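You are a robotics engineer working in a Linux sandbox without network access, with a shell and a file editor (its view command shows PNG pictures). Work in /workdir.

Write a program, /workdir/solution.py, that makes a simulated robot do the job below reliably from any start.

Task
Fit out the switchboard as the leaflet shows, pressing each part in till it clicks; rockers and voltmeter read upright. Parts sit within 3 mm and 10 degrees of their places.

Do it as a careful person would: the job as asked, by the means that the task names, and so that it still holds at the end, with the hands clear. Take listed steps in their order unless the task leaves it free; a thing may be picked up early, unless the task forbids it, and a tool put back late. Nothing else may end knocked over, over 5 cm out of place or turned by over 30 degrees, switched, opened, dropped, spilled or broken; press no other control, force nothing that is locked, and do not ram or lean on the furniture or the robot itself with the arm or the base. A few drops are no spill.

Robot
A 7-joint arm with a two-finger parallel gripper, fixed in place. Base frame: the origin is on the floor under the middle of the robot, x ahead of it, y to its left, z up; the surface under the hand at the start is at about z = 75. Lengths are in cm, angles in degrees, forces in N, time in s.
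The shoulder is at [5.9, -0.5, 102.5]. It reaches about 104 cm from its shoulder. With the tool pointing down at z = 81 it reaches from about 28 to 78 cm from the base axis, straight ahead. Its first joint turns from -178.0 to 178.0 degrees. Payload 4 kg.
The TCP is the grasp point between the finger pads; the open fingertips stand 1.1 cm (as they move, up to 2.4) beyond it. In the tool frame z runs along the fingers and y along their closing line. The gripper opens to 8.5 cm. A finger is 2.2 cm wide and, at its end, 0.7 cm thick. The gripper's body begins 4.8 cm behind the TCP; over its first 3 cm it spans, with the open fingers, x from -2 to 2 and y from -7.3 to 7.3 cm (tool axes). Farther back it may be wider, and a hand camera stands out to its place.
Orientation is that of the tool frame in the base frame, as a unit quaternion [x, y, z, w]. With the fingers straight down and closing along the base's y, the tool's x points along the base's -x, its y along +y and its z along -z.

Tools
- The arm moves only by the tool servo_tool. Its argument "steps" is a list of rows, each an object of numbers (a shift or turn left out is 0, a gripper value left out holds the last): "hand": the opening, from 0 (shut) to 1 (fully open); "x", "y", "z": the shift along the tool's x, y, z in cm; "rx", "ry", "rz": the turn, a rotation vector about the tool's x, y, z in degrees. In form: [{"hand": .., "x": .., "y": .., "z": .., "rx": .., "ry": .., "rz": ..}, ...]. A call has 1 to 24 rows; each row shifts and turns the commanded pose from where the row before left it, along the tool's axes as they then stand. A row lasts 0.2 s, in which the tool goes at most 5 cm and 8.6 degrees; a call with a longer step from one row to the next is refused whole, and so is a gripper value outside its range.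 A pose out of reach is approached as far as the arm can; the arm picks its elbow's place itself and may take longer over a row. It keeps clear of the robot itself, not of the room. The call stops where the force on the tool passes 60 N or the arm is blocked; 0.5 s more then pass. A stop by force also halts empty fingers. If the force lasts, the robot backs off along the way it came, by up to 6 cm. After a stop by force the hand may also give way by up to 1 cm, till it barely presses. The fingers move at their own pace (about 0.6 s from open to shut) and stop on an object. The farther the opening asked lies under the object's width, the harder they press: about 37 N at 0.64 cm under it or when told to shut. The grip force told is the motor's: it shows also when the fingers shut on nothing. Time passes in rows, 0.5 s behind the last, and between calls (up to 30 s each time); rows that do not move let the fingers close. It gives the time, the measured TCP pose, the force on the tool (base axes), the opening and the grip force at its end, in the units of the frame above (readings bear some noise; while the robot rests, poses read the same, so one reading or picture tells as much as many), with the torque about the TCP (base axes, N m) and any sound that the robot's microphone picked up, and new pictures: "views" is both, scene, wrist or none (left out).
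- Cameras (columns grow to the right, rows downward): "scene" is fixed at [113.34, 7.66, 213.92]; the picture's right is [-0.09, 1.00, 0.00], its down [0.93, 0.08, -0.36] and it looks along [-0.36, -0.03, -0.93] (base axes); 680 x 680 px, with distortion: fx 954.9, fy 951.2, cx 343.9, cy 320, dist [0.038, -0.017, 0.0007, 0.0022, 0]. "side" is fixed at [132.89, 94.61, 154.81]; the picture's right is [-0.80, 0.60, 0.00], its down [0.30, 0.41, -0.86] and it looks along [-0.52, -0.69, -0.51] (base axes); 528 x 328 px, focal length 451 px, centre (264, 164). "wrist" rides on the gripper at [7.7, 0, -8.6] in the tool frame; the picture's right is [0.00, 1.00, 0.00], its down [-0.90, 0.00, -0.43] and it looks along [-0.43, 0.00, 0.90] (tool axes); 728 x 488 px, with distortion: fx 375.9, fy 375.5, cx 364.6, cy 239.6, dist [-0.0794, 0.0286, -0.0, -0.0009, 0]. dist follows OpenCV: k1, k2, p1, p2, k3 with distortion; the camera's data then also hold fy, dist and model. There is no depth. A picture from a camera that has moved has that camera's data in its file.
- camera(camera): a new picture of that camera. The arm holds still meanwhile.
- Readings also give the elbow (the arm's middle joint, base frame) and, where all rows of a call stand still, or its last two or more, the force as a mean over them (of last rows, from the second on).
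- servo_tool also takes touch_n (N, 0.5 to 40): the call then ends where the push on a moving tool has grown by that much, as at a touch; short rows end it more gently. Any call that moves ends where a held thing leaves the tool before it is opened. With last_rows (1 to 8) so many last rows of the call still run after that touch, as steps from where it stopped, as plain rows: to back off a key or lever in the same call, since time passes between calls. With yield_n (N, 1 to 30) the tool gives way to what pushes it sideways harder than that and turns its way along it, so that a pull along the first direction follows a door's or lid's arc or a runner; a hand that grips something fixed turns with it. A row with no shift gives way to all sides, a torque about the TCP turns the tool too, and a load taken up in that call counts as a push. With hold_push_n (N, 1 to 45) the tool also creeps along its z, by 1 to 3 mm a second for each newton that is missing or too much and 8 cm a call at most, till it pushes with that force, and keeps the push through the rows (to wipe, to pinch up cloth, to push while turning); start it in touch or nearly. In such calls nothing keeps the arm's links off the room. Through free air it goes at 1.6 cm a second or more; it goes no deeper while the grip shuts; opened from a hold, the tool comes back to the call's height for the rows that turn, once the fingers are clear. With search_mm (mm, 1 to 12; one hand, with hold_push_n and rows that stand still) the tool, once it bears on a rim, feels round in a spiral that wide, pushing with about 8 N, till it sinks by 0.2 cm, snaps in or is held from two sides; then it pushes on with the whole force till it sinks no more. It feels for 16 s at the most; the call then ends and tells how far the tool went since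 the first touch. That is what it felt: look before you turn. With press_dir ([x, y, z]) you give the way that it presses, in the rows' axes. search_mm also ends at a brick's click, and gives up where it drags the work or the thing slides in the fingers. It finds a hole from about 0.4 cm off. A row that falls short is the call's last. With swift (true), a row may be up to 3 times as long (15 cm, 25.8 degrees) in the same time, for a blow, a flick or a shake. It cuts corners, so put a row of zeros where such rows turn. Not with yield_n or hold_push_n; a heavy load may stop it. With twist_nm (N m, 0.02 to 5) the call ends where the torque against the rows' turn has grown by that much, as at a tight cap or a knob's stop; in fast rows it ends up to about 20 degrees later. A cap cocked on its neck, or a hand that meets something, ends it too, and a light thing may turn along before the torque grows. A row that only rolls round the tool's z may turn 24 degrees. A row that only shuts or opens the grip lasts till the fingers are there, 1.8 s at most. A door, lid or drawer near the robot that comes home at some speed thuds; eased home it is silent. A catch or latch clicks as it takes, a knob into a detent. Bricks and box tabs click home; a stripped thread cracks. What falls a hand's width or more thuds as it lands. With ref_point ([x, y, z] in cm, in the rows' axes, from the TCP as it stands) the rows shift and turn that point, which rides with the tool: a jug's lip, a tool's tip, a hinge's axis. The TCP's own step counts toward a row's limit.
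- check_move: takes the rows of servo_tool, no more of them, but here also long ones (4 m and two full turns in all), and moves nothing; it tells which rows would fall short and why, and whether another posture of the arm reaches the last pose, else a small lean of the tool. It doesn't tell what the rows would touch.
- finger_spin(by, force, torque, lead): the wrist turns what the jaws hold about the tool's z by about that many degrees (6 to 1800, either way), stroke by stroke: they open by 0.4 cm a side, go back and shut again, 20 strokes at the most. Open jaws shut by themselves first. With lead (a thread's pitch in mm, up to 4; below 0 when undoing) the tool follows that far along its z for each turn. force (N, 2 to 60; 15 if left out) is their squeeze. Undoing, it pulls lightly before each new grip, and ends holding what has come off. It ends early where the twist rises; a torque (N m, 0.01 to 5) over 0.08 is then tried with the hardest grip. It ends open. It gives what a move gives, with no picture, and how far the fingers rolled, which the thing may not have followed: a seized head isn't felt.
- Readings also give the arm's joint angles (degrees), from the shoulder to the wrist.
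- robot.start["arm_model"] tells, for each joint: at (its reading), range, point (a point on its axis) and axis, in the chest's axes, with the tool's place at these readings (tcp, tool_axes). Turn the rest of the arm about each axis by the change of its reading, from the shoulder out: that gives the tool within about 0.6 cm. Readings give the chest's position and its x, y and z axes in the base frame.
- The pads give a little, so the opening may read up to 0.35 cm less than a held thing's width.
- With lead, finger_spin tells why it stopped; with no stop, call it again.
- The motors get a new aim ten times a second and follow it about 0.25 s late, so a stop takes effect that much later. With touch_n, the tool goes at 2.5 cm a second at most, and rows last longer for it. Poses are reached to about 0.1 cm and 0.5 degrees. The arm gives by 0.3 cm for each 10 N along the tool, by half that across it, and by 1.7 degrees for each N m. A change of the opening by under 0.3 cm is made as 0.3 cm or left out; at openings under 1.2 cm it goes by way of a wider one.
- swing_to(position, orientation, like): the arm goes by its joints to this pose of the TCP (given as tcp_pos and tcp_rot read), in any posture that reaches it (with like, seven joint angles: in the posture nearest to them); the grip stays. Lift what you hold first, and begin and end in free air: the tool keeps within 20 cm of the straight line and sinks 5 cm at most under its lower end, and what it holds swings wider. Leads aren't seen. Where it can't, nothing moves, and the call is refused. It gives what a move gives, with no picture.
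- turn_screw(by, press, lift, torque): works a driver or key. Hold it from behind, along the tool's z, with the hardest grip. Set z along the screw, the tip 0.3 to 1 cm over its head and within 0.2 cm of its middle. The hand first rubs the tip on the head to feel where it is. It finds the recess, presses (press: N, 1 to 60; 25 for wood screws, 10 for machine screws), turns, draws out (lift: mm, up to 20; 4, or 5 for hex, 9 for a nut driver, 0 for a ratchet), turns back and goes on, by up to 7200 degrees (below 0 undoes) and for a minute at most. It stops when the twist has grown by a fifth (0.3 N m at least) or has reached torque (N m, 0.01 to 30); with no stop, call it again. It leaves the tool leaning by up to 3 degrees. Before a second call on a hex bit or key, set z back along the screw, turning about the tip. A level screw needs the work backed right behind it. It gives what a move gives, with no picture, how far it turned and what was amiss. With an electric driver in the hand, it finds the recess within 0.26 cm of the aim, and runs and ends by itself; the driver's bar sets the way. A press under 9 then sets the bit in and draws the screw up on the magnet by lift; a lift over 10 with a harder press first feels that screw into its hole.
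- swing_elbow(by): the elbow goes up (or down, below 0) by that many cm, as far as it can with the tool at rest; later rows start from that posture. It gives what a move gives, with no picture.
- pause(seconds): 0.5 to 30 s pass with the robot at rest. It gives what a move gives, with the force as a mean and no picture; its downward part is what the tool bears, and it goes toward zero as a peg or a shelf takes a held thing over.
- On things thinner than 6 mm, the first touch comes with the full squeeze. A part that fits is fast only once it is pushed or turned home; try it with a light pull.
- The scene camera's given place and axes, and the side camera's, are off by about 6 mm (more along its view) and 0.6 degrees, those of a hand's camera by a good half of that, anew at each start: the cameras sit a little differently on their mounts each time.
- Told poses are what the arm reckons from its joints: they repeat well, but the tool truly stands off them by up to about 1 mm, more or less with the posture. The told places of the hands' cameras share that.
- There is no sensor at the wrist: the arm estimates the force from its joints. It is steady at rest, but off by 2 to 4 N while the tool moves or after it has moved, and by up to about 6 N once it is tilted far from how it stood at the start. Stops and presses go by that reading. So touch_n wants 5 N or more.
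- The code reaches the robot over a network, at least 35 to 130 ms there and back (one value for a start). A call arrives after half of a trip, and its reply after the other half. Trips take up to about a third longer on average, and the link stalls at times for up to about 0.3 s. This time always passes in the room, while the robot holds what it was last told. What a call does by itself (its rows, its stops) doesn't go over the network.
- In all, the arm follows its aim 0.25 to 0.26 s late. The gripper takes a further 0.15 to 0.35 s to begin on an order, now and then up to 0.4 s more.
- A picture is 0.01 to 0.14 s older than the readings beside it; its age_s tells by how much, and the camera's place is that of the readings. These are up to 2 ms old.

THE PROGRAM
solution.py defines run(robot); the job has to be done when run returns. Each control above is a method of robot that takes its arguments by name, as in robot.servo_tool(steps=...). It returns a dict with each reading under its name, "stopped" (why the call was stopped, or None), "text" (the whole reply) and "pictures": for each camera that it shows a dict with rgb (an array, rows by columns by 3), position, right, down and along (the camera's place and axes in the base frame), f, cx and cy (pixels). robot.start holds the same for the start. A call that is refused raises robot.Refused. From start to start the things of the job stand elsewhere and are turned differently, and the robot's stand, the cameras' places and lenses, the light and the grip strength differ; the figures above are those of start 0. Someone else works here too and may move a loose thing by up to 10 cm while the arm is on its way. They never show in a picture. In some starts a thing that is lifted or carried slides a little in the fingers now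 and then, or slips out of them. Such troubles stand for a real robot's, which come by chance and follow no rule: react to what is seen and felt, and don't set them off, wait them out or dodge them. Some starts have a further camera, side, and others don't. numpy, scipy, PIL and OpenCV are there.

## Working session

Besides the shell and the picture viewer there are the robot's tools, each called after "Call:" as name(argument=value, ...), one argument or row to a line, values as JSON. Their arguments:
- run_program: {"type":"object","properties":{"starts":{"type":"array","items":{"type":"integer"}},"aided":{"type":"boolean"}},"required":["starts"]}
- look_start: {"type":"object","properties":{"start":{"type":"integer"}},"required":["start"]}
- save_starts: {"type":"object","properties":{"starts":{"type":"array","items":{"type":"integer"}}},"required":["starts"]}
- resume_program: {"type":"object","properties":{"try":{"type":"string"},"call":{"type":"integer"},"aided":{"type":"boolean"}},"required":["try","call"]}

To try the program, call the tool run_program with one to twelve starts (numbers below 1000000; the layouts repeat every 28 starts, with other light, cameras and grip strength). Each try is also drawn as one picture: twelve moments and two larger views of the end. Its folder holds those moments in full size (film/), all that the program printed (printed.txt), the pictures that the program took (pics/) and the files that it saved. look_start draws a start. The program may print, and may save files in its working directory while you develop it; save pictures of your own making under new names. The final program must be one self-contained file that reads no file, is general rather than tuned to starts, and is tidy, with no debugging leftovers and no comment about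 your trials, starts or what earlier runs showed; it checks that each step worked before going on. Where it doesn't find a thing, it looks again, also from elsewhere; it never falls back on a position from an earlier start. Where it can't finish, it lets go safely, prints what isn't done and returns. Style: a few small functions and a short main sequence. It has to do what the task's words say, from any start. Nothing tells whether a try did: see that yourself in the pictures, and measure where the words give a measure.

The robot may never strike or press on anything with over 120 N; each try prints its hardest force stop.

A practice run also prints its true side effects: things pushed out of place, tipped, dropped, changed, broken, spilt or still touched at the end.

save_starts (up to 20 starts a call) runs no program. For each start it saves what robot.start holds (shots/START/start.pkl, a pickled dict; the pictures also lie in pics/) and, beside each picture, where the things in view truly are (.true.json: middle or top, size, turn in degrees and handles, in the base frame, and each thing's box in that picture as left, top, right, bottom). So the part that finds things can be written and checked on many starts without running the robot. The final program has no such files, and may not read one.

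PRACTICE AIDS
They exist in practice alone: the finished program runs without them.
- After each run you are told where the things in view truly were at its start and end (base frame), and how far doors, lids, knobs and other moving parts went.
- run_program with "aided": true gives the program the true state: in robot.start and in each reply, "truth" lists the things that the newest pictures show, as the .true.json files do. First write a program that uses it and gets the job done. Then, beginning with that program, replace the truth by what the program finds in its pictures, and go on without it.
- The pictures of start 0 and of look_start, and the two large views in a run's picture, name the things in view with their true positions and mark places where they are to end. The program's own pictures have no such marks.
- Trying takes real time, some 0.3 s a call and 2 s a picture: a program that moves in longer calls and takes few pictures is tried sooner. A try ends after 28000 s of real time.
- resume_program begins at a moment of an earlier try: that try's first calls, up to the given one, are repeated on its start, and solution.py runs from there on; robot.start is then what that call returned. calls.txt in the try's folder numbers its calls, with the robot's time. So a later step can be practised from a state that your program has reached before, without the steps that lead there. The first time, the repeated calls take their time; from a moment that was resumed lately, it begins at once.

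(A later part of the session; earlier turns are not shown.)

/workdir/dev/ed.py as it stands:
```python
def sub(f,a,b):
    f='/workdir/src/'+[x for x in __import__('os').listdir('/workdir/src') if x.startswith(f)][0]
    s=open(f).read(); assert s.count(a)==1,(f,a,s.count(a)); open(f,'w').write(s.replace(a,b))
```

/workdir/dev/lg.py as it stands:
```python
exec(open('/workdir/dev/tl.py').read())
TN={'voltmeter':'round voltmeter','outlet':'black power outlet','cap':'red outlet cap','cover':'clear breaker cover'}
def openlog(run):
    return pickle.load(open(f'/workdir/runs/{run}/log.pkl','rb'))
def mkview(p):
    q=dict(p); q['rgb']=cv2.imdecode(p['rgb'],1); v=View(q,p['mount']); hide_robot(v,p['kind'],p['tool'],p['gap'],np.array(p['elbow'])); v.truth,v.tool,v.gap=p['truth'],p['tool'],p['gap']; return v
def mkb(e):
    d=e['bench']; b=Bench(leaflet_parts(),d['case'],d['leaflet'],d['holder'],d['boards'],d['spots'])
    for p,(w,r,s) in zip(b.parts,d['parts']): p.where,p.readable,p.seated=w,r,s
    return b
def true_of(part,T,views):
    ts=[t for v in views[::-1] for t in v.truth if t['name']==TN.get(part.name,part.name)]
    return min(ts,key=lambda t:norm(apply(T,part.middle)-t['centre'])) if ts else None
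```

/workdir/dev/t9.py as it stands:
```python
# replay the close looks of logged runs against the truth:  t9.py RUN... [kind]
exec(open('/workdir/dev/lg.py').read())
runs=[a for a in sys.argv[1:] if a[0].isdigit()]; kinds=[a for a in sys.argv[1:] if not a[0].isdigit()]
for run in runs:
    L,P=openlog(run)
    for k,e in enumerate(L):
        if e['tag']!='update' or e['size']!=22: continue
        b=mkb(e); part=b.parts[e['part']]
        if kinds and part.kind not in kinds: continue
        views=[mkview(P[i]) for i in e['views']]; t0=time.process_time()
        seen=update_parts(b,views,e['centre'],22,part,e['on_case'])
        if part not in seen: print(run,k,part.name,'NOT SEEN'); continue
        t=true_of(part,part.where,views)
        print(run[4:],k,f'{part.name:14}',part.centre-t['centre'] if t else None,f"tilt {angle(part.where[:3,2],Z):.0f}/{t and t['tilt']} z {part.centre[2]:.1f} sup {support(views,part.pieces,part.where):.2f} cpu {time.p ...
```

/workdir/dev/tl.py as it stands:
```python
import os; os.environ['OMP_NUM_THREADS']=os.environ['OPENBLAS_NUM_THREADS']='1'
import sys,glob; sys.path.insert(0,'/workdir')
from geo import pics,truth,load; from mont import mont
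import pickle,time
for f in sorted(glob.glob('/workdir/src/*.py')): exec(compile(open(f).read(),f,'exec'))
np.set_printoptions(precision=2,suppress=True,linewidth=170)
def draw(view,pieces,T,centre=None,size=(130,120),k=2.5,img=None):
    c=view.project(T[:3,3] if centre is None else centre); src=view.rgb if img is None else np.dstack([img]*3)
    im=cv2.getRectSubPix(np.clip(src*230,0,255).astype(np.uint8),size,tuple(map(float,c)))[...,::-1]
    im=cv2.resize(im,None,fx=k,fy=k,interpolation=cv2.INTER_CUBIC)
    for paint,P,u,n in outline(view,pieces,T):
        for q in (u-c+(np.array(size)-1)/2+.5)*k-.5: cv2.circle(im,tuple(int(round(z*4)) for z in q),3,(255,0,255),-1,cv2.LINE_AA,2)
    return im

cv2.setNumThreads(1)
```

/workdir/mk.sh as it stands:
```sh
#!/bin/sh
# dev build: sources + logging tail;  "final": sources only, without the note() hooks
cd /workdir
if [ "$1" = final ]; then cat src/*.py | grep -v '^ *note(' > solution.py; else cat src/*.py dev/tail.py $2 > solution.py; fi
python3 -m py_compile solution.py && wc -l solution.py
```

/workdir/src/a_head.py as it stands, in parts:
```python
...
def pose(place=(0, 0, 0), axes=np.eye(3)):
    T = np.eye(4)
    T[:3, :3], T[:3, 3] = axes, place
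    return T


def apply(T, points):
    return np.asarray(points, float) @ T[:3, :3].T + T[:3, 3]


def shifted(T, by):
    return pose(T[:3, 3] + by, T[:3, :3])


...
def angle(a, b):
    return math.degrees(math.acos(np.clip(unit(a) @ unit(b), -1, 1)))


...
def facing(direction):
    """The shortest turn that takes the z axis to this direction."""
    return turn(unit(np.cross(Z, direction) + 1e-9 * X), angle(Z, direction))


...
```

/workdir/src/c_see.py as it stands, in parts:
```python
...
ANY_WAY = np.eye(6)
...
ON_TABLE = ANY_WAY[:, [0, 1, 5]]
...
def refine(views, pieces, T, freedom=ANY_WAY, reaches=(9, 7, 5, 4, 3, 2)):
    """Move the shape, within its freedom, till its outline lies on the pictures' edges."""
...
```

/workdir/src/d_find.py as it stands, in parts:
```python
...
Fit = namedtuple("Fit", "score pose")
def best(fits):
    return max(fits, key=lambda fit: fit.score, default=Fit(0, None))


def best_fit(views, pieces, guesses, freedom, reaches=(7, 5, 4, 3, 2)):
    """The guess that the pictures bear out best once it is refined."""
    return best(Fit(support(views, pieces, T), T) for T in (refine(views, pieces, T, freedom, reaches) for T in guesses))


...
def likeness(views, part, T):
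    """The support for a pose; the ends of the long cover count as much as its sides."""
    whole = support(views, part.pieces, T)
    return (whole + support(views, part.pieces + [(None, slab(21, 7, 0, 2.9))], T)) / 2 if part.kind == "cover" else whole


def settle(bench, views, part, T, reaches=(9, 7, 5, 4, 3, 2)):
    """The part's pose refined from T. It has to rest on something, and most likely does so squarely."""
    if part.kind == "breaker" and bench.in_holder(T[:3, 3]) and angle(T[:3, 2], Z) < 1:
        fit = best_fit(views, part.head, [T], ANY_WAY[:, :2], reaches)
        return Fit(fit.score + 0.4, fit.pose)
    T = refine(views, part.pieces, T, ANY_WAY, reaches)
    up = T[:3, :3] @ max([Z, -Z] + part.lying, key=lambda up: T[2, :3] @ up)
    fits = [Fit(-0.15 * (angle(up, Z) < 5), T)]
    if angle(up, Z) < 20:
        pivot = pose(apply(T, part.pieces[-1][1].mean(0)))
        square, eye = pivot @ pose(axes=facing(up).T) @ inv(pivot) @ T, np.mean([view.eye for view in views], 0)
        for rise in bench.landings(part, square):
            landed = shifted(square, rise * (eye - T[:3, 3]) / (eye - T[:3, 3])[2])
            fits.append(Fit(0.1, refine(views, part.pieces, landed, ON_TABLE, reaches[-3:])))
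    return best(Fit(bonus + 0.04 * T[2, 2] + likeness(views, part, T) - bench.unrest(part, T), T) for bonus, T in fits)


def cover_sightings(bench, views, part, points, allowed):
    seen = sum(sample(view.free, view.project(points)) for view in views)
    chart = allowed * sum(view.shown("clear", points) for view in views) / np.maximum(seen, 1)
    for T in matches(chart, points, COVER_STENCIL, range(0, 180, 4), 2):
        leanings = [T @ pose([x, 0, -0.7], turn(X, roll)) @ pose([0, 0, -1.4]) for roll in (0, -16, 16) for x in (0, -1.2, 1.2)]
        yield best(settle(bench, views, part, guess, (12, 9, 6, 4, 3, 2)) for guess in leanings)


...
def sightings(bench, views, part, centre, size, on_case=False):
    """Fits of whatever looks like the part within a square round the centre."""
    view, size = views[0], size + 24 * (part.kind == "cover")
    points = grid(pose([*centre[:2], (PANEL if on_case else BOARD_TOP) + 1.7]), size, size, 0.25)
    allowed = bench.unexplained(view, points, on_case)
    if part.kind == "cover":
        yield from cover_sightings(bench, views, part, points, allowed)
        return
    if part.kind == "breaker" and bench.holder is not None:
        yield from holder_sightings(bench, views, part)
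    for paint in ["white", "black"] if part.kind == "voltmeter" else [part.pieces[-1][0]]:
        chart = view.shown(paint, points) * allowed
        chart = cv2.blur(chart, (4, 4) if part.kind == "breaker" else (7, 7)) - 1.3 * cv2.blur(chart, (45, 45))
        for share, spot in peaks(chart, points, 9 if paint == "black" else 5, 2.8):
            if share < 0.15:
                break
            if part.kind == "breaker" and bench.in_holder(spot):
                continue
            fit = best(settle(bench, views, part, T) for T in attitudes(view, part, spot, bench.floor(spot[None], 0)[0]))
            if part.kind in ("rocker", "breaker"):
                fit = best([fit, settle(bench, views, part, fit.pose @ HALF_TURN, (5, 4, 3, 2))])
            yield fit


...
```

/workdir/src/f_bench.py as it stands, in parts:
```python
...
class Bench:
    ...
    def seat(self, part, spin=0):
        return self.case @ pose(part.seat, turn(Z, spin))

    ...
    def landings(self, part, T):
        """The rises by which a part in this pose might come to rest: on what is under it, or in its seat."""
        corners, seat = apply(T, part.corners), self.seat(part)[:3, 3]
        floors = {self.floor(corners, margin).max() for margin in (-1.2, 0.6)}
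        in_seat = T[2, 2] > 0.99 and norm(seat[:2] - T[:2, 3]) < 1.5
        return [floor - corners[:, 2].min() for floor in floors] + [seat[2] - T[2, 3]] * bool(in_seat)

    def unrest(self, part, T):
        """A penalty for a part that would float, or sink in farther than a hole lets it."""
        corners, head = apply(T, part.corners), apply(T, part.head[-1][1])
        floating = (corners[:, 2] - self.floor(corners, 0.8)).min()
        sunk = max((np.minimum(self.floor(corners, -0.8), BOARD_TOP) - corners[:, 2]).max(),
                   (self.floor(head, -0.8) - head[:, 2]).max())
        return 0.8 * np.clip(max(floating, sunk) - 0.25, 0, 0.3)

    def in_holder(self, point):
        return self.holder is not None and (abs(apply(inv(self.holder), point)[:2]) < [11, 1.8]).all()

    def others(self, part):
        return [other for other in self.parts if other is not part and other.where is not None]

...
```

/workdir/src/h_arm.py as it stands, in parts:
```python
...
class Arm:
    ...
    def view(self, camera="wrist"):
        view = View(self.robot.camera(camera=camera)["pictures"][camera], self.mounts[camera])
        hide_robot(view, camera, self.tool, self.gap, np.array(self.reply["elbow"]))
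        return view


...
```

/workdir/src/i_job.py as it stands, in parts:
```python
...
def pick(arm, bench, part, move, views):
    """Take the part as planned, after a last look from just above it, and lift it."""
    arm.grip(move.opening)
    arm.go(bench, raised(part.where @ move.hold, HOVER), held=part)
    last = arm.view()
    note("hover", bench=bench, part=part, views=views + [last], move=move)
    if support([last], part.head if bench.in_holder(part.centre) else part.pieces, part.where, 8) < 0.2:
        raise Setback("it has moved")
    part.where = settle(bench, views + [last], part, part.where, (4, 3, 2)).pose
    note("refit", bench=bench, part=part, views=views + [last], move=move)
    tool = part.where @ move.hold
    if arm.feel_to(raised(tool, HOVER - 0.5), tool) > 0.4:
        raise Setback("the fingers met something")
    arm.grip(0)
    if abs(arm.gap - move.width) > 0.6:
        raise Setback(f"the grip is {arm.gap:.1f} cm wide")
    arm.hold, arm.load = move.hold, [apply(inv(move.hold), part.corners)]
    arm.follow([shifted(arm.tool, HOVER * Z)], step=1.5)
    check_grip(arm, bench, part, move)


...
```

View /workdir/v/a.png

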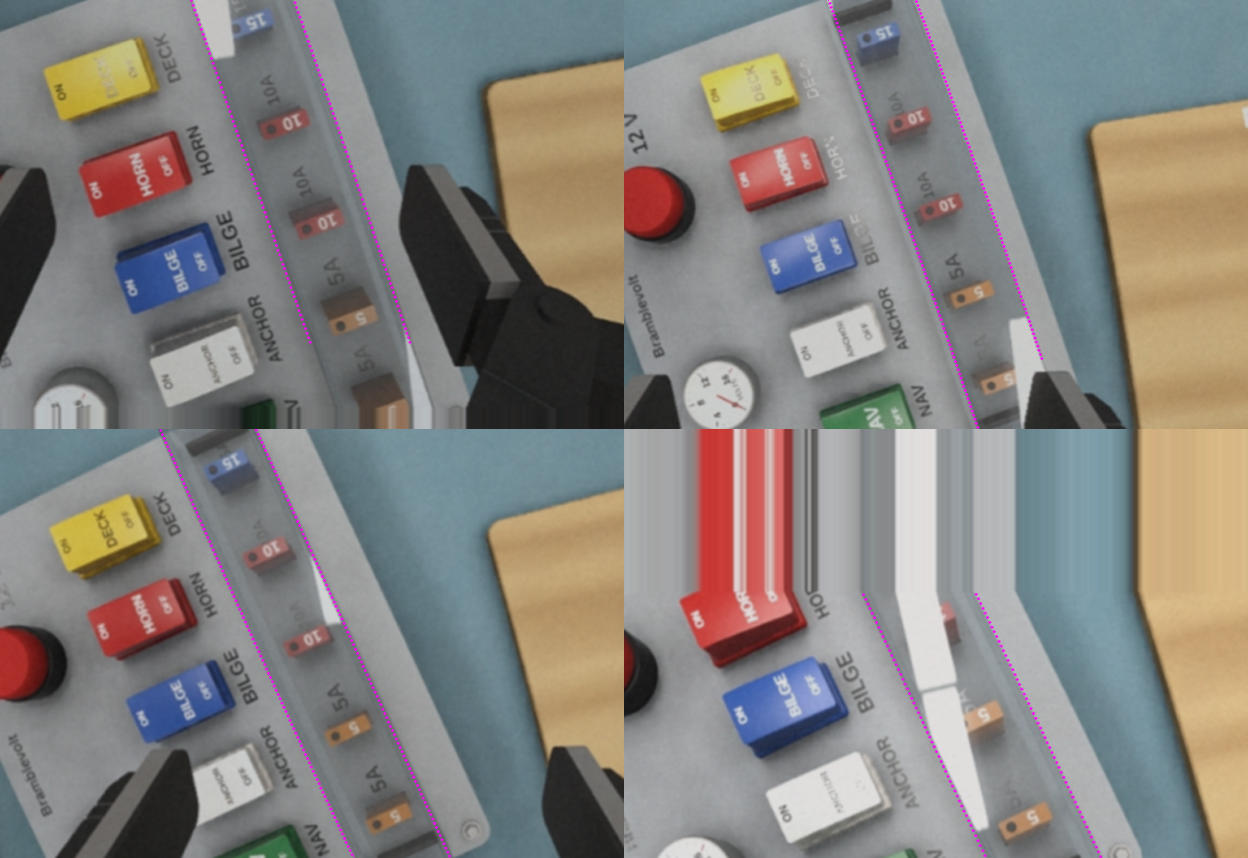

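```bash
cd /workdir; python3 - <<'E'
exec(open('/workdir/dev/ed.py').read())
s=open('/workdir/src/d_find.py').read()
a,b=s.index('def settle('),s.index('def cover_sightings')
s=s[:a]+'''def settle(bench, views, part, T, reaches=(9, 7, 5, 4, 3, 2)):
    """The part's pose refined from T. It has to rest on something, and on the flat it does so squarely."""
    if T[2, 2] > 0.9999 and bench.in_hole(part, T):
        fit = best_fit(views, part.head, [T], ANY_WAY[:, :2], reaches)
        return Fit(fit.score + 0.4 * bench.in_holder(T[:3, 3]), fit.pose)
    T = refine(views, part.pieces, T, ANY_WAY, reaches)
    up = T[:3, :3] @ max([Z, -Z] + part.lying, key=lambda up: T[2, :3] @ up)
    fits = [Fit(0, T)]
    if angle(up, Z) < 20:
        pivot = pose(apply(T, part.pieces[-1][1].mean(0)))
        square, ray = pivot @ pose(axes=facing(up).T) @ inv(pivot) @ T, np.mean([view.eye for view in views], 0) - T[:3, 3]
        rises = bench.landings(part, square)
        fits = [Fit(-0.2 * (len(rises) == 1 or angle(up, Z) < 5), T)]
        fits += [Fit(0.1, refine(views, part.pieces, shifted(square, rise * ray / ray[2]), ON_TABLE, reaches[-3:])) for rise in rises]
    return best(Fit(bonus + 0.04 * T[2, 2] + likeness(views, part, T) - bench.unrest(part, T), T) for bonus, T in fits)


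'''+s[b:]
open('/workdir/src/d_find.py','w').write(s)
sub('d_','''    if part.kind == "cover":
        yield from cover_sightings''','''    if on_case:
        yield settle(bench, views, part, bench.seat(part), (4, 3, 2))
    if part.kind == "cover":
        yield from cover_sightings''')
sub('f_','''    def others(self''','''    def in_hole(self, part, T):
        """Whether the part would stand in the holder, or loosely in its seat."""
        return (part.kind == "breaker" and self.in_holder(T[:3, 3])) or norm(T[:3, 3] - self.seat(part)[:3, 3]) < 0.5

    def others(self''')
sub('i_','part.head if bench.in_holder(part.centre) else','part.head if bench.in_hole(part, part.where) else')
E
python3 dev/t9.py 009_start0 009_start5 cap cover outlet voltmeter; ./mk.sh
```

```text
start0 2 voltmeter      [ 0.2   0.03 -0.01] tilt 0/0 z 77.4 sup 0.73 cpu 1.5
start0 7 voltmeter      [ 0.15  0.1  -0.01] tilt 0/0 z 76.5 sup 0.60 cpu 0.3
start0 11 outlet         [ 0.24  0.12 -0.02] tilt 0/0 z 77.4 sup 0.74 cpu 0.6
start0 15 cap            [0.22 0.14 0.04] tilt 0/0 z 76.8 sup 0.59 cpu 1.1
start0 20 cap            [ 0.01  0.18 -0.06] tilt 0/0 z 75.9 sup 0.66 cpu 0.1
start5 2 voltmeter      [-0.   -0.17  0.04] tilt 76/76 z 76.7 sup 0.49 cpu 0.4
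start5 6 voltmeter      [ 0.01 -0.16 -0.01] tilt 0/0 z 76.5 sup 0.75 cpu 0.7
start5 10 outlet         [ 0.08 -0.11 -0.02] tilt 0/0 z 77.4 sup 0.80 cpu 0.7
start5 14 cap            [ 0.09 -0.07  0.04] tilt 0/0 z 76.8 sup 0.75 cpu 0.2
start5 86 cover          [ 0.06 -0.11  0.01] tilt 0/0 z 77.3 sup 0.78 cpu 1.0
009_start5 90 cover NOT SEEN
start5 99 cover          [ 0.79  0.11 -1.57] tilt 8/0 z 78.9 sup 0.38 cpu 0.9
009_start5 103 cover NOT SEEN
009_start5 105 cover NOT SEEN
009_start5 107 cover NOT SEEN
009_start5 109 cover NOT SEEN
009_start5 111 cover NOT SEEN
009_start5 113 cover NOT SEEN
009_start5 117 cover NOT SEEN
009_start5 119 cover NOT SEEN
1569 solution.py
```

```bash
cd /workdir; cat > /tmp/w.py <<'E'
exec(open('/workdir/dev/lg.py').read())
L,P=openlog('009_start5')
for k in (86,98,99,103,117):
    e=L[k]; b=mkb(e); views=[mkview(P[i]) for i in e['views']]; p=b.parts[-1]
    f=settle(b,views,p,b.seat(p),(4,3,2)); print(k,e['on_case'],f.score,f.pose[:3,3]-b.seat(p)[:3,3],[(round(g.score,2),g.pose[:3,3]) for g in sightings(b,views,p,e['centre'],22,True)])
L,P=openlog('009_start11')
e=L[113]if len(L)>113 else L[-1]; print(e['tag']); b=mkb(e); views=[mkview(P[i]) for i in e['views']]; p=b.parts[-1]
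E
python3 /tmp/w.py
```

```text
86 False 0.0 [0. 0. 0.] [(np.float64(0.0), array([ 46.12, -57.3 ,  79.  ])), (np.float64(0.94), array([ 60.56, -17.21,  75.9 ])), (np.float64(0.61), array([ 57.95, -20.96,  75.9 ]))]
98 True 0.3604914827004517 [-0.09  0.    0.  ] [(np.float64(0.36), array([ 46.03, -57.29,  79.  ])), (np.float64(0.32), array([ 43.34, -54.47,  79.  ])), (np.float64(0.25), array([ 33.81, -75.13,  75.9 ]))]
99 True 0.33589682378774 [0.03 0.02 0.  ] [(np.float64(0.34), array([ 46.14, -57.28,  79.  ])), (np.float64(0.23), array([ 44.67, -52.91,  79.  ])), (np.float64(0.3), array([ 48.92, -46.7 ,  78.8 ]))]
103 True 0.2790627487375875 [0.03 0.02 0.  ] [(np.float64(0.28), array([ 46.15, -57.28,  79.  ])), (np.float64(0.35), array([ 56.48, -58.33,  77.91])), (np.float64(0.32), array([ 55.72, -59.53,  77.92]))]
117 True 0.27566940388752553 [0.13 0.03 0.  ] [(np.float64(0.28), array([ 46.25, -57.26,  79.  ])), (np.float64(0.25), array([ 36.03, -49.48,  79.  ])), (np.float64(0.27), array([ 39.92, -48.25,  79.  ]))]
carried
```

Call:
run_program(
  starts=[14,0,18],
  aided=true,
)

```text
start 14: the program ran to its end; ended at 888 s after 646 calls; force stops 0; side effects: none; picture: runs/012_start14/film.png
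truly, at the start (base frame, cm): switchboard case middle [66.5, 3.0, 77.3], turned -161.0 degrees; round voltmeter middle [48.3, -32.2, 77.4], turned -102.0 degrees; black power outlet middle [65.1, -30.8, 77.4], turned 92.0 degrees; red outlet cap middle [64.4, -19.3, 76.8], turned 128.0 degrees; green rocker middle [44.1, -24.1, 76.9], turned -177.0 degrees; white rocker middle [57.7, -34.0, 77.5], turned 92.0 degrees; blue rocker middle [54.9, -26.8, 77.1], turned 58.0 degrees; red rocker middle [60.5, -25.3, 77.1], turned 12.0 degrees; yellow rocker middle [45.9, -12.8, 76.2], turned 30.0 degrees; orange breaker middle [58.1, 35.2, 77.5], turned 89.0 degrees; orange breaker middle [58.0, 26.4, 77.5], turned 89.0 degrees; red breaker middle [57.9, 22.0, 77.5], turned 89.0 degrees; red breaker middle [58.2, 39.6, 77.5], turned 89.0 degrees; blue breaker middle [58.1, 30.8, 77.5], turned 89.0 degrees; clear breaker cover middle [49.6, 30.9, 77.3], turned 89.0 degrees; switchboard leaflet middle [31.4, 4.3, 88.3], turned 88.0 degrees
truly, at the end (base frame, cm): switchboard case middle [66.5, 3.0, 77.3], turned -161.0 degrees; round voltmeter middle [73.4, -1.8, 78.8], turned -165.0 degrees; black power outlet middle [64.0, -5.0, 78.8], turned 112.0 degrees; red outlet cap middle [64.0, -5.0, 80.4], turned 131.0 degrees; green rocker middle [23.7, 19.5, 77.4], turned 43.0 degrees; white rocker middle [57.7, -34.0, 77.5], turned 92.0 degrees; blue rocker middle [54.9, -26.8, 77.1], turned 58.0 degrees; red rocker middle [60.5, -25.3, 77.1], turned 12.0 degrees; yellow rocker middle [45.9, -12.8, 76.2], turned 30.0 degrees; orange breaker middle [58.1, 35.2, 77.5], turned 89.0 degrees; orange breaker middle [58.0, 26.4, 77.5], turned 89.0 degrees; red breaker middle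 [57.9, 22.0, 77.5], turned 89.0 degrees; red breaker middle [58.2, 39.6, 77.5], turned 89.0 degrees; blue breaker middle [58.1, 30.8, 77.5], turned 89.0 degrees; clear breaker cover middle [49.6, 30.9, 77.3], turned 89.0 degrees; plug tester hood middle [43.2, 80.0, 87.7], turned to -0.0 degrees (shut 0.0, open 100.0)
truly, parts that move: trolling motor tiller turns from -35 (shut) to 35 (open) degrees: -35 at the start, -35 to -35 on the way, -35 at the end; plug tester hood turns from 0 (shut) to 100 (open) degrees: -0 at the start, -0 to -0 on the way, -0 at the end
green rocker: it slipped out
green rocker: it was not found
green rocker: it was not found
green rocker: it was not found
green rocker: it was not found
green rocker: it was not found
green rocker: it was not found
green rocker: it was not found
green rocker: it was not found
green rocker: it was not found
green rocker: it was not found
Not fitted: green rocker, white rocker, blue rocker, red rocker, yellow rocker, orange breaker, orange breaker, red breaker, red breaker, blue breaker, cover
t 887.6 pics 267

start 0: the program ran to its end; ended at 927 s after 507 calls; force stops 0; side effects: none; picture: runs/012_start0/film.png
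truly, at the start (base frame, cm): switchboard case middle [63.0, 2.5, 77.3], turned -7.0 degrees; round voltmeter middle [61.1, -27.0, 77.4], turned -101.0 degrees; black power outlet middle [59.6, -34.7, 77.4], turned -148.0 degrees; red outlet cap middle [69.7, -18.0, 76.8], turned -98.0 degrees; green rocker middle [52.4, -24.8, 77.1], turned -107.0 degrees; white rocker middle [50.9, -30.2, 77.1], turned 79.0 degrees; blue rocker middle [51.7, -13.9, 76.8], turned 110.0 degrees; red rocker middle [61.9, -19.2, 77.1], turned -153.0 degrees; yellow rocker middle [47.4, -35.1, 77.1], turned 88.0 degrees; orange breaker middle [57.3, 34.8, 77.5], turned 90.0 degrees; orange breaker middle [57.3, 26.0, 77.5], turned 90.0 degrees; red breaker middle [57.3, 21.6, 77.5], turned 90.0 degrees; red breaker middle [57.3, 39.2, 77.5], turned 90.0 degrees; blue breaker middle [57.3, 30.4, 77.5], turned 90.0 degrees; clear breaker cover middle [48.8, 30.4, 77.3], turned 90.0 degrees; switchboard leaflet middle [32.3, -1.3, 88.3], turned 92.0 degrees
truly, at the end (base frame, cm): switchboard case middle [63.0, 2.5, 77.3], turned -7.0 degrees; round voltmeter middle [58.9, 9.8, 78.8], turned -6.0 degrees; black power outlet middle [68.8, 8.6, 78.8], turned -103.0 degrees; red outlet cap middle [68.8, 8.6, 80.4], turned -75.0 degrees; green rocker middle [54.3, 3.9, 78.9], turned -7.0 degrees; white rocker middle [58.7, 3.4, 78.9], turned -7.0 degrees; blue rocker middle [63.0, 2.9, 78.9], turned -7.0 degrees; red rocker middle [67.4, 2.3, 78.9], turned -7.0 degrees; yellow rocker middle [71.8, 1.8, 78.9], turned -7.0 degrees; orange breaker middle [53.5, -2.8, 79.2], turned -6.0 degrees; orange breaker middle [57.8, -3.3, 79.2], turned -7.0 degrees; red breaker middle [31.3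, 41.8, 75.3], turned -120.0 degrees; red breaker middle [57.3, 39.2, 77.5], turned 90.0 degrees; blue breaker middle [57.3, 30.4, 77.5], turned 90.0 degrees; clear breaker cover middle [48.8, 30.4, 77.3], turned 90.0 degrees; breaker board middle [57.3, 30.4, 76.2], turned 90.0 degrees
red breaker: it did not click
red breaker: it did not click
red breaker: the grip is 0.0 cm wide
red breaker: the grip is 0.0 cm wide
red breaker: the grip is 0.0 cm wide
red breaker: the grip is 0.0 cm wide
red breaker: the grip is 0.0 cm wide
red breaker: the grip is 0.0 cm wide
red breaker: the grip is 0.0 cm wide
red breaker: the grip is 0.0 cm wide
red breaker: the grip is 0.0 cm wide
red breaker: the grip is 0.0 cm wide
Not fitted: red breaker, red breaker, blue breaker, cover
t 926.8 pics 110

start 18: the program ran to its end; ended at 1114 s after 630 calls; force stops 0; side effects: none; picture: runs/012_start18/film.png
truly, at the start (base frame, cm): switchboard case middle [53.1, -53.4, 77.3], turned 127.0 degrees; round voltmeter middle [39.6, -67.4, 77.4], turned -114.0 degrees; black power outlet middle [25.1, -74.6, 77.4], turned 45.0 degrees; red outlet cap middle [32.5, -55.4, 76.0], turned -117.0 degrees; green rocker middle [35.0, -63.6, 77.1], turned 160.0 degrees; white rocker middle [14.9, -71.5, 77.1], turned 54.0 degrees; blue rocker middle [17.4, -63.6, 77.1], turned 131.0 degrees; red rocker middle [25.6, -48.4, 76.2], turned -56.0 degrees; yellow rocker middle [22.5, -65.7, 77.1], turned 79.0 degrees; orange breaker middle [66.4, -23.4, 77.5], turned 45.0 degrees; orange breaker middle [60.2, -29.6, 77.5], turned 45.0 degrees; red breaker middle [57.1, -32.7, 77.5], turned 45.0 degrees; red breaker middle [69.5, -20.3, 77.5], turned 45.0 degrees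; blue breaker middle [63.3, -26.5, 77.5], turned 45.0 degrees; clear breaker cover middle [58.4, -12.4, 77.3], turned -157.0 degrees; breaker board middle [63.3, -26.5, 76.2], turned 45.0 degrees
truly, at the end (base frame, cm): switchboard case middle [53.1, -53.4, 77.3], turned 127.0 degrees; round voltmeter middle [50.7, -61.4, 78.8], turned 127.0 degrees; black power outlet middle [44.7, -53.5, 78.8], turned 74.0 degrees; red outlet cap middle [44.7, -53.5, 80.4], turned -31.0 degrees; green rocker middle [58.1, -60.6, 78.9], turned 127.0 degrees; white rocker middle [55.5, -57.1, 78.9], turned 127.0 degrees; blue rocker middle [52.8, -53.6, 78.9], turned 127.0 degrees; red rocker middle [50.2, -50.1, 78.9], turned 127.0 degrees; yellow rocker middle [47.5, -46.6, 78.9], turned 127.0 degrees; orange breaker middle [63.5, -56.5, 79.2], turned 127.0 degrees; orange breaker middle [60.9, -53.0, 79.2], turned 127.0 degrees; red breaker middle [58.2, -49.5, 79.2], turned 127.0 degrees; red breaker middle [37.9, -34.9, 75.3], turned 61.0 degrees; blue breaker middle [63.3, -26.5, 77.5], turned 45.0 degrees; clear breaker cover middle [58.4, -12.4, 77.3], turned -157.0 degrees; switchboard leaflet middle [22.6, -30.1, 88.3], turned 42.0 degrees
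red breaker: it did not click
red breaker: the grip is 0.0 cm wide
red breaker: the grip is 0.0 cm wide
red breaker: the grip is 0.0 cm wide
red breaker: the grip is 0.0 cm wide
red breaker: the grip is 0.0 cm wide
red breaker: the grip is 0.0 cm wide
red breaker: the grip is 0.0 cm wide
red breaker: the grip is 0.0 cm wide
red breaker: the grip is 0.0 cm wide
red breaker: the grip is 0.0 cm wide
red breaker: the grip is 0.0 cm wide
red breaker: the grip is 0.0 cm wide
Not fitted: red breaker, blue breaker, cover
t 1114.1 pics 141
```

```bash
cd /workdir; head -12 runs/012_start14/trace.txt | cut -c1-170; echo ...; grep -n "PLAN.*green" runs/012_start14/trace.txt | head -2; awk '/PLAN.*green/{f=1} f{print; n++} n>45{exit}' runs/012_start14/trace.txt | cut -c1-250
```

```text
   1.0    #1 servo_tool n=2  p=[ 45.28  -7.06 113.  ] F=[ 1.  -1.4  0.4] gap=8.51 el=136 j3=-82 j7=-129 
   3.2    #2 swing_elbow n=0 {'by': 30} p=[ 45.25  -7.07 113.  ] F=[-0.8 -0.2 -2. ] gap=8.51 el=142 j3=-124 j7=-152 
   6.2    #3 servo_tool n=12  p=[ 41.34  -6.37 118.68] F=[ 2.2 -1.   0.2] gap=8.51 el=144 j3=-131 j7=-70 
   9.1    #4 servo_tool n=11  p=[ 37.04  -5.59 123.38] F=[ 1.  -1.1 -0.1] gap=8.51 el=144 j3=-130 j7=6 
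  16.1    #5 swing_to n=0  p=[ 37.01  -5.61 123.4 ] F=[ 0.1 -1.6 -0.8] gap=8.51 el=145 j3=-19 j7=0 
  19.9    #7 servo_tool n=12  p=[58.69 -1.84 92.93] F=[ 1.4 -0.4 -1.5] gap=8.51 el=138 j3=-31 j7=69 
  22.6    #9 servo_tool n=10  p=[56.58 -3.28 93.05] F=[ 1.7 -1.7 -0.7] gap=8.51 el=142 j3=2 j7=2 
  24.3    #11 servo_tool n=5  p=[55.76  9.2  92.79] F=[ 1.9 -4.2  1.1] gap=8.51 el=142 j3=-1 j7=-2 
  27.0    #13 servo_tool n=10  p=[58.23  7.95 93.04] F=[ 2.7 -0.1  0.6] gap=8.51 el=138 j3=31 j7=-69 
  33.0    #15 servo_tool n=12  p=[55.04 21.6  98.45] F=[ 2.  -1.6 -1.6] gap=8.51 el=142 j3=-2 j7=-1 
  35.0    #17 servo_tool n=6  p=[48.57 32.63 98.34] F=[ 2.1 -2.6 -0.5] gap=8.51 el=142 j3=-6 j7=-4 
  35.0 update 0 None size 44 cpu 5.1 ['orange breaker', 'orange breaker', 'red breaker', 'red breaker', 'blue breaker', 'cover'] 
...
84: 174.8 PLAN 21 green rocker mat Y w4.3+1.5 tilt 17>16 readable False tip [-0.05  0.    0.46] pick [ 43.1  -24.24  78.84] place [32.25 42.25 78.45] cpu 0.4
103: 201.6 PLAN 26 green rocker mat Y w4.3+1.5 tilt 14>68 readable False tip [-0.51  0.    0.24] pick [32.21 41.45 77.98] place [33.35 41.15 77.87] cpu 0.2
 174.8 PLAN 21 green rocker mat Y w4.3+1.5 tilt 17>16 readable False tip [-0.05  0.    0.46] pick [ 43.1  -24.24  78.84] place [32.25 42.25 78.45] cpu 0.4
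 177.0    #91 servo_tool n=1  p=[ 35.34 -27.69  85.18] F=[ 2.  -2.8  2. ] gap=5.79 el=139 j3=-41 j7=39 
 179.0    #92 servo_tool n=7  p=[ 42.63 -25.03  81.75] F=[ 0.1 -1.2 -1.5] gap=5.79 el=135 j3=-26 j7=13 
 179.0 hover 22 sup 0.71 [-0.17  0.08 -0.03] tilt 101/105 yaw -157/-166
 179.0 refit 23 [-0.2   0.07  0.  ] tilt 101/105 yaw -159/-166
 181.1    #94 servo_tool n=7 {'touch_n': 7} p=[ 43.1  -24.24  78.86] F=[1.5 0.5 0.2] gap=5.79 el=134 j3=-24 j7=11 
 182.8    #95 servo_tool n=1  p=[ 43.1  -24.23  78.87] F=[1.4 0.6 0.7] gap=4.42 el=134 j3=-24 j7=11 
 183.8    #96 servo_tool n=2  p=[ 43.15 -24.24  81.92] F=[ 1.5 -1.5 -0.4] gap=4.42 el=136 j3=-25 j7=11 
 186.8    #97 servo_tool n=12  p=[49.08 19.35 84.7 ] F=[ 1.5 -0.9 -1.8] gap=4.42 el=132 j3=-34 j7=5 
 188.2    #98 swing_elbow n=0 {'by': 30} p=[49.08 19.31 84.72] F=[-1.4  1.2 -0.5] gap=4.42 el=134 j3=-18 j7=15 
 190.8    #99 servo_tool n=10  p=[32.25 42.31 81.24] F=[ 2.2 -0.2  0.4] gap=4.42 el=129 j3=-22 j7=11 
 190.8 carried 24 sup 0.76 case 0.00 [-0.04 -0.1   0.06] tilt 82/85 yaw 92/100
 192.7    #101 servo_tool n=6 {'touch_n': 7} p=[32.29 42.24 78.42] F=[-0.8  1.7  3.6] gap=4.42 el=127 j3=-22 j7=10 
 193.9    #102 servo_tool n=1  p=[32.28 42.23 78.36] F=[-0.4  1.3 -0.3] gap=5.47 el=127 j3=-22 j7=10 
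 195.1    #103 servo_tool n=3  p=[32.34 42.26 81.44] F=[ 0.5 -0.2 -0.3] gap=5.47 el=129 j3=-22 j7=11 
 196.4    #104 servo_tool n=1  p=[32.32 42.26 81.41] F=[0.5 0.3 1.5] gap=8.48 el=129 j3=-22 j7=11 
 199.8    #105 servo_tool n=14  p=[31.65 37.22 84.72] F=[ 0.1 -0.7  1.3] gap=8.48 el=140 j3=15 j7=-81 
 201.6    #107 servo_tool n=5  p=[22.92 41.84 84.64] F=[ 1.2 -1.8  0.1] gap=8.48 el=140 j3=15 j7=-84 
 201.6 update 25 green rocker size 22 cpu 0.5 seen [-0.09 -0.04  0.07] tilt 82/82 yaw 90/91
 201.6 PLAN 26 green rocker mat Y w4.3+1.5 tilt 14>68 readable False tip [-0.51  0.    0.24] pick [32.21 41.45 77.98] place [33.35 41.15 77.87] cpu 0.2
 203.8    #109 servo_tool n=1  p=[22.93 41.85 84.66] F=[ 1.2 -1.8  0. ] gap=5.79 el=140 j3=15 j7=-84 
 206.8    #110 servo_tool n=12  p=[28.46 40.27 90.99] F=[-0.8 -1.8  0.3] gap=5.79 el=141 j3=11 j7=-101 
 209.8    #111 servo_tool n=12  p=[32.22 41.56 81.02] F=[-1.4  0.2  1. ] gap=5.79 el=137 j3=9 j7=-114 
 209.8 hover 27 sup 0.87 [-0.09 -0.04  0.07] tilt 82/82 yaw 90/91
 209.8 refit 28 [-0.08 -0.03  0.07] tilt 82/82 yaw 90/91
 212.0    #113 servo_tool n=7 {'touch_n': 7} p=[32.19 41.46 77.95] F=[ 1.4 -0.5 -0.8] gap=5.79 el=135 j3=6 j7=-111 
 213.7    #114 servo_tool n=1  p=[32.18 41.44 77.95] F=[ 1.4 -0.5 -0.9] gap=4.42 el=135 j3=6 j7=-111 
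 214.8    #115 servo_tool n=3  p=[32.14 41.46 80.99] F=[ 1.6 -1.  -2.1] gap=4.42 el=136 j3=9 j7=-114 
 217.9    #116 servo_tool n=12  p=[30.13 39.17 88.34] F=[ 2.1 -0.3 -3.2] gap=4.42 el=138 j3=-9 j7=-50 
 220.8    #117 servo_tool n=12  p=[29.62 39.86 88.74] F=[ 2.   0.6 -4.6] gap=4.42 el=129 j3=-42 j7=36 
 222.7    #118 swing_elbow n=0 {'by': 30} p=[29.61 39.87 88.76] F=[ 0.3 -1.8 -2.5] gap=4.42 el=133 j3=-12 j7=55 
 224.8    #119 servo_tool n=12  p=[32.41 40.92 91.25] F=[ 1.6  0.1 -3.3] gap=3.26 el=127 j3=-32 j7=116 heard: thud stopped in row 9: the held thing left the tool; the commanded pose is now the measured one
 225.6    #120 servo_tool n=1  p=[32.41 40.92 91.26] F=[ 3.3  2.4 -5.6] gap=0.0 el=127 j3=-32 j7=116 
 225.6 SETBACK green rocker <run_path>.Setback: it slipped out
 226.9    #121 servo_tool n=1  p=[32.42 40.92 91.27] F=[ 3.7  2.4 -5.5] gap=5.82 el=127 j3=-32 j7=116 
 227.7    #122 servo_tool n=1  p=[32.42 40.92 91.26] F=[ 3.3  2.6 -5.5] gap=5.82 el=127 j3=-32 j7=116 
 229.4    #123 swing_elbow n=0 {'by': 30} p=[32.41 40.93 91.28] F=[ 2.   0.5 -3.1] gap=5.82 el=130 j3=-8 j7=128 
 230.7    #124 servo_tool n=1  p=[32.41 40.92 91.28] F=[ 2.   0.5 -3.3] gap=8.51 el=130 j3=-8 j7=128 
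 233.8    #125 servo_tool n=12  p=[26.06 34.15 94.5 ] F=[ 0.5  1.  -1. ] gap=8.51 el=140 j3=11 j7=47 
 236.8    #126 servo_tool n=12  p=[30.72 36.83 93.84] F=[ 0.8 -1.7  0.5] gap=8.51 el=143 j3=35 j7=-53 
 238.2    #127 servo_tool n=4  p=[30.72 36.84 85.51] F=[ 0.  -1.2  1.4] gap=8.51 el=140 j3=32 j7=-54 
 240.8    #129 servo_tool n=5  p=[21.85 41.32 85.46] F=[ 3.  -2.5  0.6] gap=8.51 el=140 j3=21 j7=-74 
 240.8 update 29 green rocker size 22 cpu 0.0 NOT SEEN [ 7.56 22.34 -0.34] tilt 13/76 yaw -49/43
 243.3    #131 servo_tool n=7  p=[22.34 38.99 98.44] F=[ 1.  -1.6 -1.7] gap=8.51 el=144 j3=-38 j7=-10 
 245.4    #133 servo_tool n=6  p=[36.3  31.04 98.41] F=[ 1.4 -0.8  0.9] gap=8.51 el=142 j3=-60 j7=39 
 245.4 update 30 green rocker size 44 cpu 0.1 NOT SEEN ?
```

```bash
cd /workdir; awk '/PLAN.*red breaker/{f=1} f{print; n++} n>75{exit}' runs/012_start0/trace.txt | sed 's/servo_tool//; s/stopped in row//; s/the tool went since the first touch/went/' | cut -c1-200
```

```text
 573.7 PLAN 77 red breaker seat Y w2.0+1.5 tilt 0>0 readable True tip [-0.    0.    0.85] pick [57.41 21.64 80.63] place [62.28 -3.85 82.28] cpu 0.1
 575.6    #325  n=1  p=[52.28 21.9  86.08] F=[-0.5 -0.6  0.2] gap=3.56 el=138 j3=-26 j7=50 
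 577.7    #326  n=8  p=[57.41 21.66 83.6 ] F=[-0.9 -0.8  0.8] gap=3.56 el=132 j3=-16 j7=58 
 577.7 hover 78 sup 0.82 [0.11 0.04 0.06] tilt 0/0 yaw 90/90
 577.7 refit 79 [0.1  0.04 0.06] tilt 0/0 yaw 90/90
 579.6    #328  n=6 {'touch_n': 7} p=[57.32 21.67 80.66] F=[-0.7 -0.2  1.2] gap=3.56 el=130 j3=-15 j7=57 
 581.0    #329  n=1  p=[57.39 21.71 80.68] F=[-0.5  0.1  0.8] gap=2.01 el=130 j3=-15 j7=57 
 582.1    #330  n=3  p=[57.41 21.61 83.74] F=[-0.5  0.9 -0.8] gap=2.01 el=132 j3=-16 j7=58 
 585.1    #331  n=12  p=[62.18  0.86 87.67] F=[-3.   1.2 -0.4] gap=2.01 el=133 j3=4 j7=12 
 586.6    #332  n=5  p=[62.17 -3.84 85.24] F=[-0.7 -2.1  0.6] gap=2.01 el=132 j3=9 j7=2 
 586.6 carried 80 sup 0.31 case 0.79 [0.04 0.05 0.17] tilt 1/0 yaw -7/-7
 588.9    #334  n=6 {'touch_n': 7} p=[62.3  -3.87 82.62] F=[-1.9 -0.2  0.5] gap=2.01 el=131 j3=8 j7=2  6: the force on the tool changed by as much as was asked; the commanded pose now lies on the ro
 599.5    #335  n=5 {'hold_push_n': 26, 'search_mm': 3} p=[61.96 -3.96 82.46] F=[-1.8  0.   1.8] gap=2.01 el=132 j3=7 j7=4 went: [-0.34, -0.08, -0.16]  5: it sank and bears again, or is held from two 
 600.2    #336  n=1  p=[61.96 -3.96 82.46] F=[-1.6 -0.1  1.8] gap=2.01 el=132 j3=7 j7=4 
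 602.4    #337  n=8  p=[62.01 -3.96 85.3 ] F=[-2.3  0.8  0.1] gap=2.01 el=134 j3=7 j7=4 
 604.1    #338  n=6 {'touch_n': 7} p=[62.23 -3.85 82.59] F=[-2.6  0.4  3.8] gap=2.01 el=131 j3=8 j7=2 
 621.1    #339  n=5 {'hold_push_n': 33, 'search_mm': 5} p=[62.47 -3.9  82.5 ] F=[0.4 2.5 6.5] gap=2.01 el=131 j3=7 j7=3 went: [0.24, -0.08, -0.06] 
 621.8    #340  n=1  p=[62.47 -3.9  82.5 ] F=[0.5 2.3 6.4] gap=2.01 el=131 j3=7 j7=3 
 624.0    #341  n=8  p=[62.2  -4.18 84.78] F=[-1.7 -1.2 -0.5] gap=2.01 el=132 j3=8 j7=3 
 625.8    #342  n=6 {'touch_n': 7} p=[62.32 -3.86 82.53] F=[1.3 0.2 1.9] gap=2.01 el=131 j3=8 j7=2 
 642.9    #343  n=5 {'hold_push_n': 40, 'search_mm': 7} p=[62.47 -3.92 82.46] F=[0.6 1.  4.9] gap=2.01 el=131 j3=7 j7=2 went: [0.14, -0.06, -0.07] 
 643.6    #344  n=1  p=[62.47 -3.92 82.46] F=[0.8 0.9 4.9] gap=2.01 el=131 j3=7 j7=2 
 645.8    #345  n=8  p=[62.39 -4.03 84.99] F=[-0.1 -1.2  0.6] gap=2.01 el=132 j3=8 j7=1 
 645.8 SETBACK red breaker <run_path>.Setback: it did not click
 646.5    #346  n=1  p=[62.42 -4.01 86.04] F=[-1.7 -1.7  0.5] gap=2.01 el=132 j3=8 j7=1 
 649.7    #347  n=12  p=[41.7  36.55 86.57] F=[-2.  -0.7  0.5] gap=2.01 el=136 j3=-7 j7=-4 
 651.4    #348  n=6  p=[31.48 42.56 82.55] F=[-0.8  1.   0.1] gap=2.01 el=135 j3=-10 j7=-6 
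 651.4 carried 81 sup 0.24 case 0.00 [0.08 0.15 0.08] tilt 0/3 yaw 60/61
 653.7    #350  n=7 {'touch_n': 7} p=[31.76 42.78 79.75] F=[-1.1 -1.4  4.4] gap=2.01 el=133 j3=-9 j7=-7 
 655.2    #351  n=1  p=[31.77 42.77 79.75] F=[-0.6 -0.9 -0.1] gap=3.2 el=133 j3=-9 j7=-7 
 656.4    #352  n=3  p=[31.71 42.82 82.61] F=[-0.2  0.1 -1.1] gap=3.2 el=135 j3=-10 j7=-6 
 657.9    #353  n=1  p=[31.76 42.74 82.62] F=[-0.5  0.1 -0.8] gap=8.51 el=135 j3=-10 j7=-6 
 660.3    #354  n=9  p=[27.54 39.95 85.09] F=[ 0.2  0.4 -1.4] gap=8.51 el=138 j3=-37 j7=35 
 662.0    #356  n=5  p=[35.79 34.19 85.12] F=[-2.1  2.3  0.1] gap=8.51 el=138 j3=-37 j7=36 
 662.0 update 82 red breaker size 22 cpu 0.0 seen [ 0.08  0.16 -0.04] tilt 0/3 yaw 60/60
 662.0 PLAN 83 red breaker seat Y w2.0+1.5 tilt 0>0 readable True tip [-0.   0.   0.6] pick [31.78 42.76 79.48] place [62.28 -3.85 82.03] cpu 0.1
 663.8    #358  n=1  p=[35.78 34.2  85.14] F=[-2.   2.4  0.1] gap=3.56 el=138 j3=-37 j7=36 
 666.0    #359  n=8  p=[31.83 42.79 82.51] F=[-1.8 -0.8  0.6] gap=3.56 el=135 j3=-11 j7=-7 
 666.0 hover 84 sup 0.45 [ 0.08  0.16 -0.04] tilt 0/3 yaw 60/60
 666.0 refit 85 [ 0.12  0.14 -0.04] tilt 0/3 yaw 61/60
 668.1    #361  n=7 {'touch_n': 7} p=[31.77 42.78 79.46] F=[-0.7 -0.6  0.7] gap=3.56 el=133 j3=-11 j7=-7 
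 669.2    #362  n=1  p=[31.78 42.8  79.5 ] F=[-0.6 -0.6  0.9] gap=2.01 el=133 j3=-11 j7=-7 
 670.4    #363  n=3  p=[31.87 42.74 82.49] F=[-0.9 -0.9  0.4] gap=2.01 el=134 j3=-12 j7=-6 
 673.3    #364  n=12  p=[59.85 10.49 86.42] F=[-2.3  0.8 -1.2] gap=2.01 el=134 j3=1 j7=-1 
 675.1    #365  n=6  p=[62.23 -3.8  84.92] F=[-1.9  0.4  0.7] gap=2.01 el=132 j3=5 j7=-0 
 675.1 carried 86 sup 0.34 case 0.81 [ 0.12 -0.02 -0.  ] tilt 0/3 yaw -7/-8
 677.0    #367  n=6 {'touch_n': 7} p=[62.31 -3.86 82.34] F=[ 1.5 -0.8  1.2] gap=2.01 el=131 j3=4 j7=0 
 694.1    #368  n=5 {'hold_push_n': 26, 'search_mm': 3} p=[62.4  -3.89 82.2 ] F=[-6.3  2.2  7.8] gap=2.01 el=131 j3=4 j7=0 went: [0.08, 0.01, 0.0] 
 694.9    #369  n=1  p=[62.4  -3.89 82.2 ] F=[-6.2  2.1  7.1] gap=2.01 el=131 j3=4 j7=0 
 697.0    #370  n=8  p=[62.57 -4.13 84.69] F=[-1.9  0.4 -1.6] gap=2.01 el=132 j3=4 j7=0 
 698.8    #371  n=6 {'touch_n': 7} p=[62.32 -3.87 82.3 ] F=[ 1.2 -0.1 -0.1] gap=2.01 el=131 j3=4 j7=-0 
 715.9    #372  n=5 {'hold_push_n': 33, 'search_mm': 5} p=[62.36 -3.89 82.16] F=[0.7 0.9 5. ] gap=2.01 el=131 j3=4 j7=-1 went: [0.02, -0.03, -0.04] 
 716.7    #373  n=1  p=[62.35 -3.89 82.16] F=[0.6 0.8 5.2] gap=2.01 el=131 j3=4 j7=-1 
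 718.8    #374  n=8  p=[62.21 -3.91 84.7 ] F=[-0.9  0.6 -0.5] gap=2.01 el=132 j3=5 j7=-1 
 720.4    #375  n=5 {'touch_n': 7} p=[62.3  -3.89 82.31] F=[ 0.1 -1.2 -1.1] gap=2.01 el=131 j3=4 j7=0 
 737.5    #376  n=5 {'hold_push_n': 40, 'search_mm': 7} p=[62.26 -3.89 82.11] F=[6.5 1.1 7.6] gap=2.01 el=132 j3=4 j7=0 went: [-0.07, -0.03, -0.03] 
 738.3    #377  n=1  p=[62.26 -3.89 82.11] F=[6.4 1.1 7.3] gap=2.01 el=132 j3=4 j7=0 
 740.4    #378  n=8  p=[61.8  -4.03 84.47] F=[-1.1 -1.1 -1.1] gap=2.01 el=132 j3=4 j7=-0 
 740.4 SETBACK red breaker <run_path>.Setback: it did not click
 741.4    #379  n=2  p=[61.77 -4.03 86.  ] F=[-0.6  1.5  0.1] gap=2.01 el=133 j3=4 j7=-0 
 744.4    #380  n=12  p=[41.78 36.6  86.46] F=[-1.4 -0.1 -0.3] gap=2.01 el=136 j3=-10 j7=-6 
 746.1    #381  n=6  p=[31.75 42.72 82.5 ] F=[-1.2  0.2  0.3] gap=2.01 el=135 j3=-13 j7=-8 
 746.1 carried 87 sup 0.08 case 0.00 [-0.04  0.03 -0.02] tilt 0/8 yaw 60/60
 748.2    #383  n=7 {'touch_n': 7} p=[31.79 42.75 79.4 ] F=[-2.2 -1.5  4.1] gap=2.01 el=133 j3=-12 j7=-9 
 749.3    #384  n=1  p=[31.79 42.75 79.3 ] F=[-1.9 -0.8  1.9] gap=3.2 el=133 j3=-12 j7=-9 
 750.5    #385  n=3  p=[31.74 42.72 82.38] F=[-0.4 -0.7 -1.1] gap=3.2 el=134 j3=-12 j7=-8 
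 752.2    #386  n=1  p=[31.74 42.74 82.36] F=[-0.5 -0.7 -0.9] gap=8.51 el=134 j3=-12 j7=-8 
 754.4    #387  n=8  p=[35.8  34.24 85.07] F=[-0.8  0.  -2.6] gap=8.51 el=138 j3=-38 j7=35 
 756.8    #388 swing_elbow n=0 {'by': 30} p=[35.8  34.24 85.07] F=[-1.8  0.  -1.7] gap=8.51 el=140 j3=-18 j7=78 
 758.5    #390  n=5  p=[27.5  39.87 85.1 ] F=[-0.2  0.9 -0.7] gap=8.51 el=140 j3=-19 j7=74 
 758.5 update 88 red breaker size 22 cpu 0.3 seen [ 0.21 -0.51  1.2 ] tilt 40/90 yaw 73/-120
 758.5 PLAN 89 red breaker seat Y w2.0+1.5 tilt 34>8 readable True tip [0.04 0.   0.85] pick [33.05 42.18 79.  ] place [62.   -3.81 82.27] cpu 0.1
 760.5    #392  n=1  p=[27.5  39.86 85.1 ] F=[-0.3  0.8 -0.7] gap=3.56 el=140 j3=-19 j7=74 
 763.6    #393  n=13  p=[33.89 41.67 81.78] F=[-1.  -0.7 -0.3] gap=3.53 el=121 j3=5 j7=20 
 763.6 hover 90 sup 0.30 [ 0.21 -0.51  1.2 ] tilt 40/90 yaw 73/-120
 763.6 refit 91 [ 0.21 -0.51  1.23] tilt 40/90 yaw 73/-120
```

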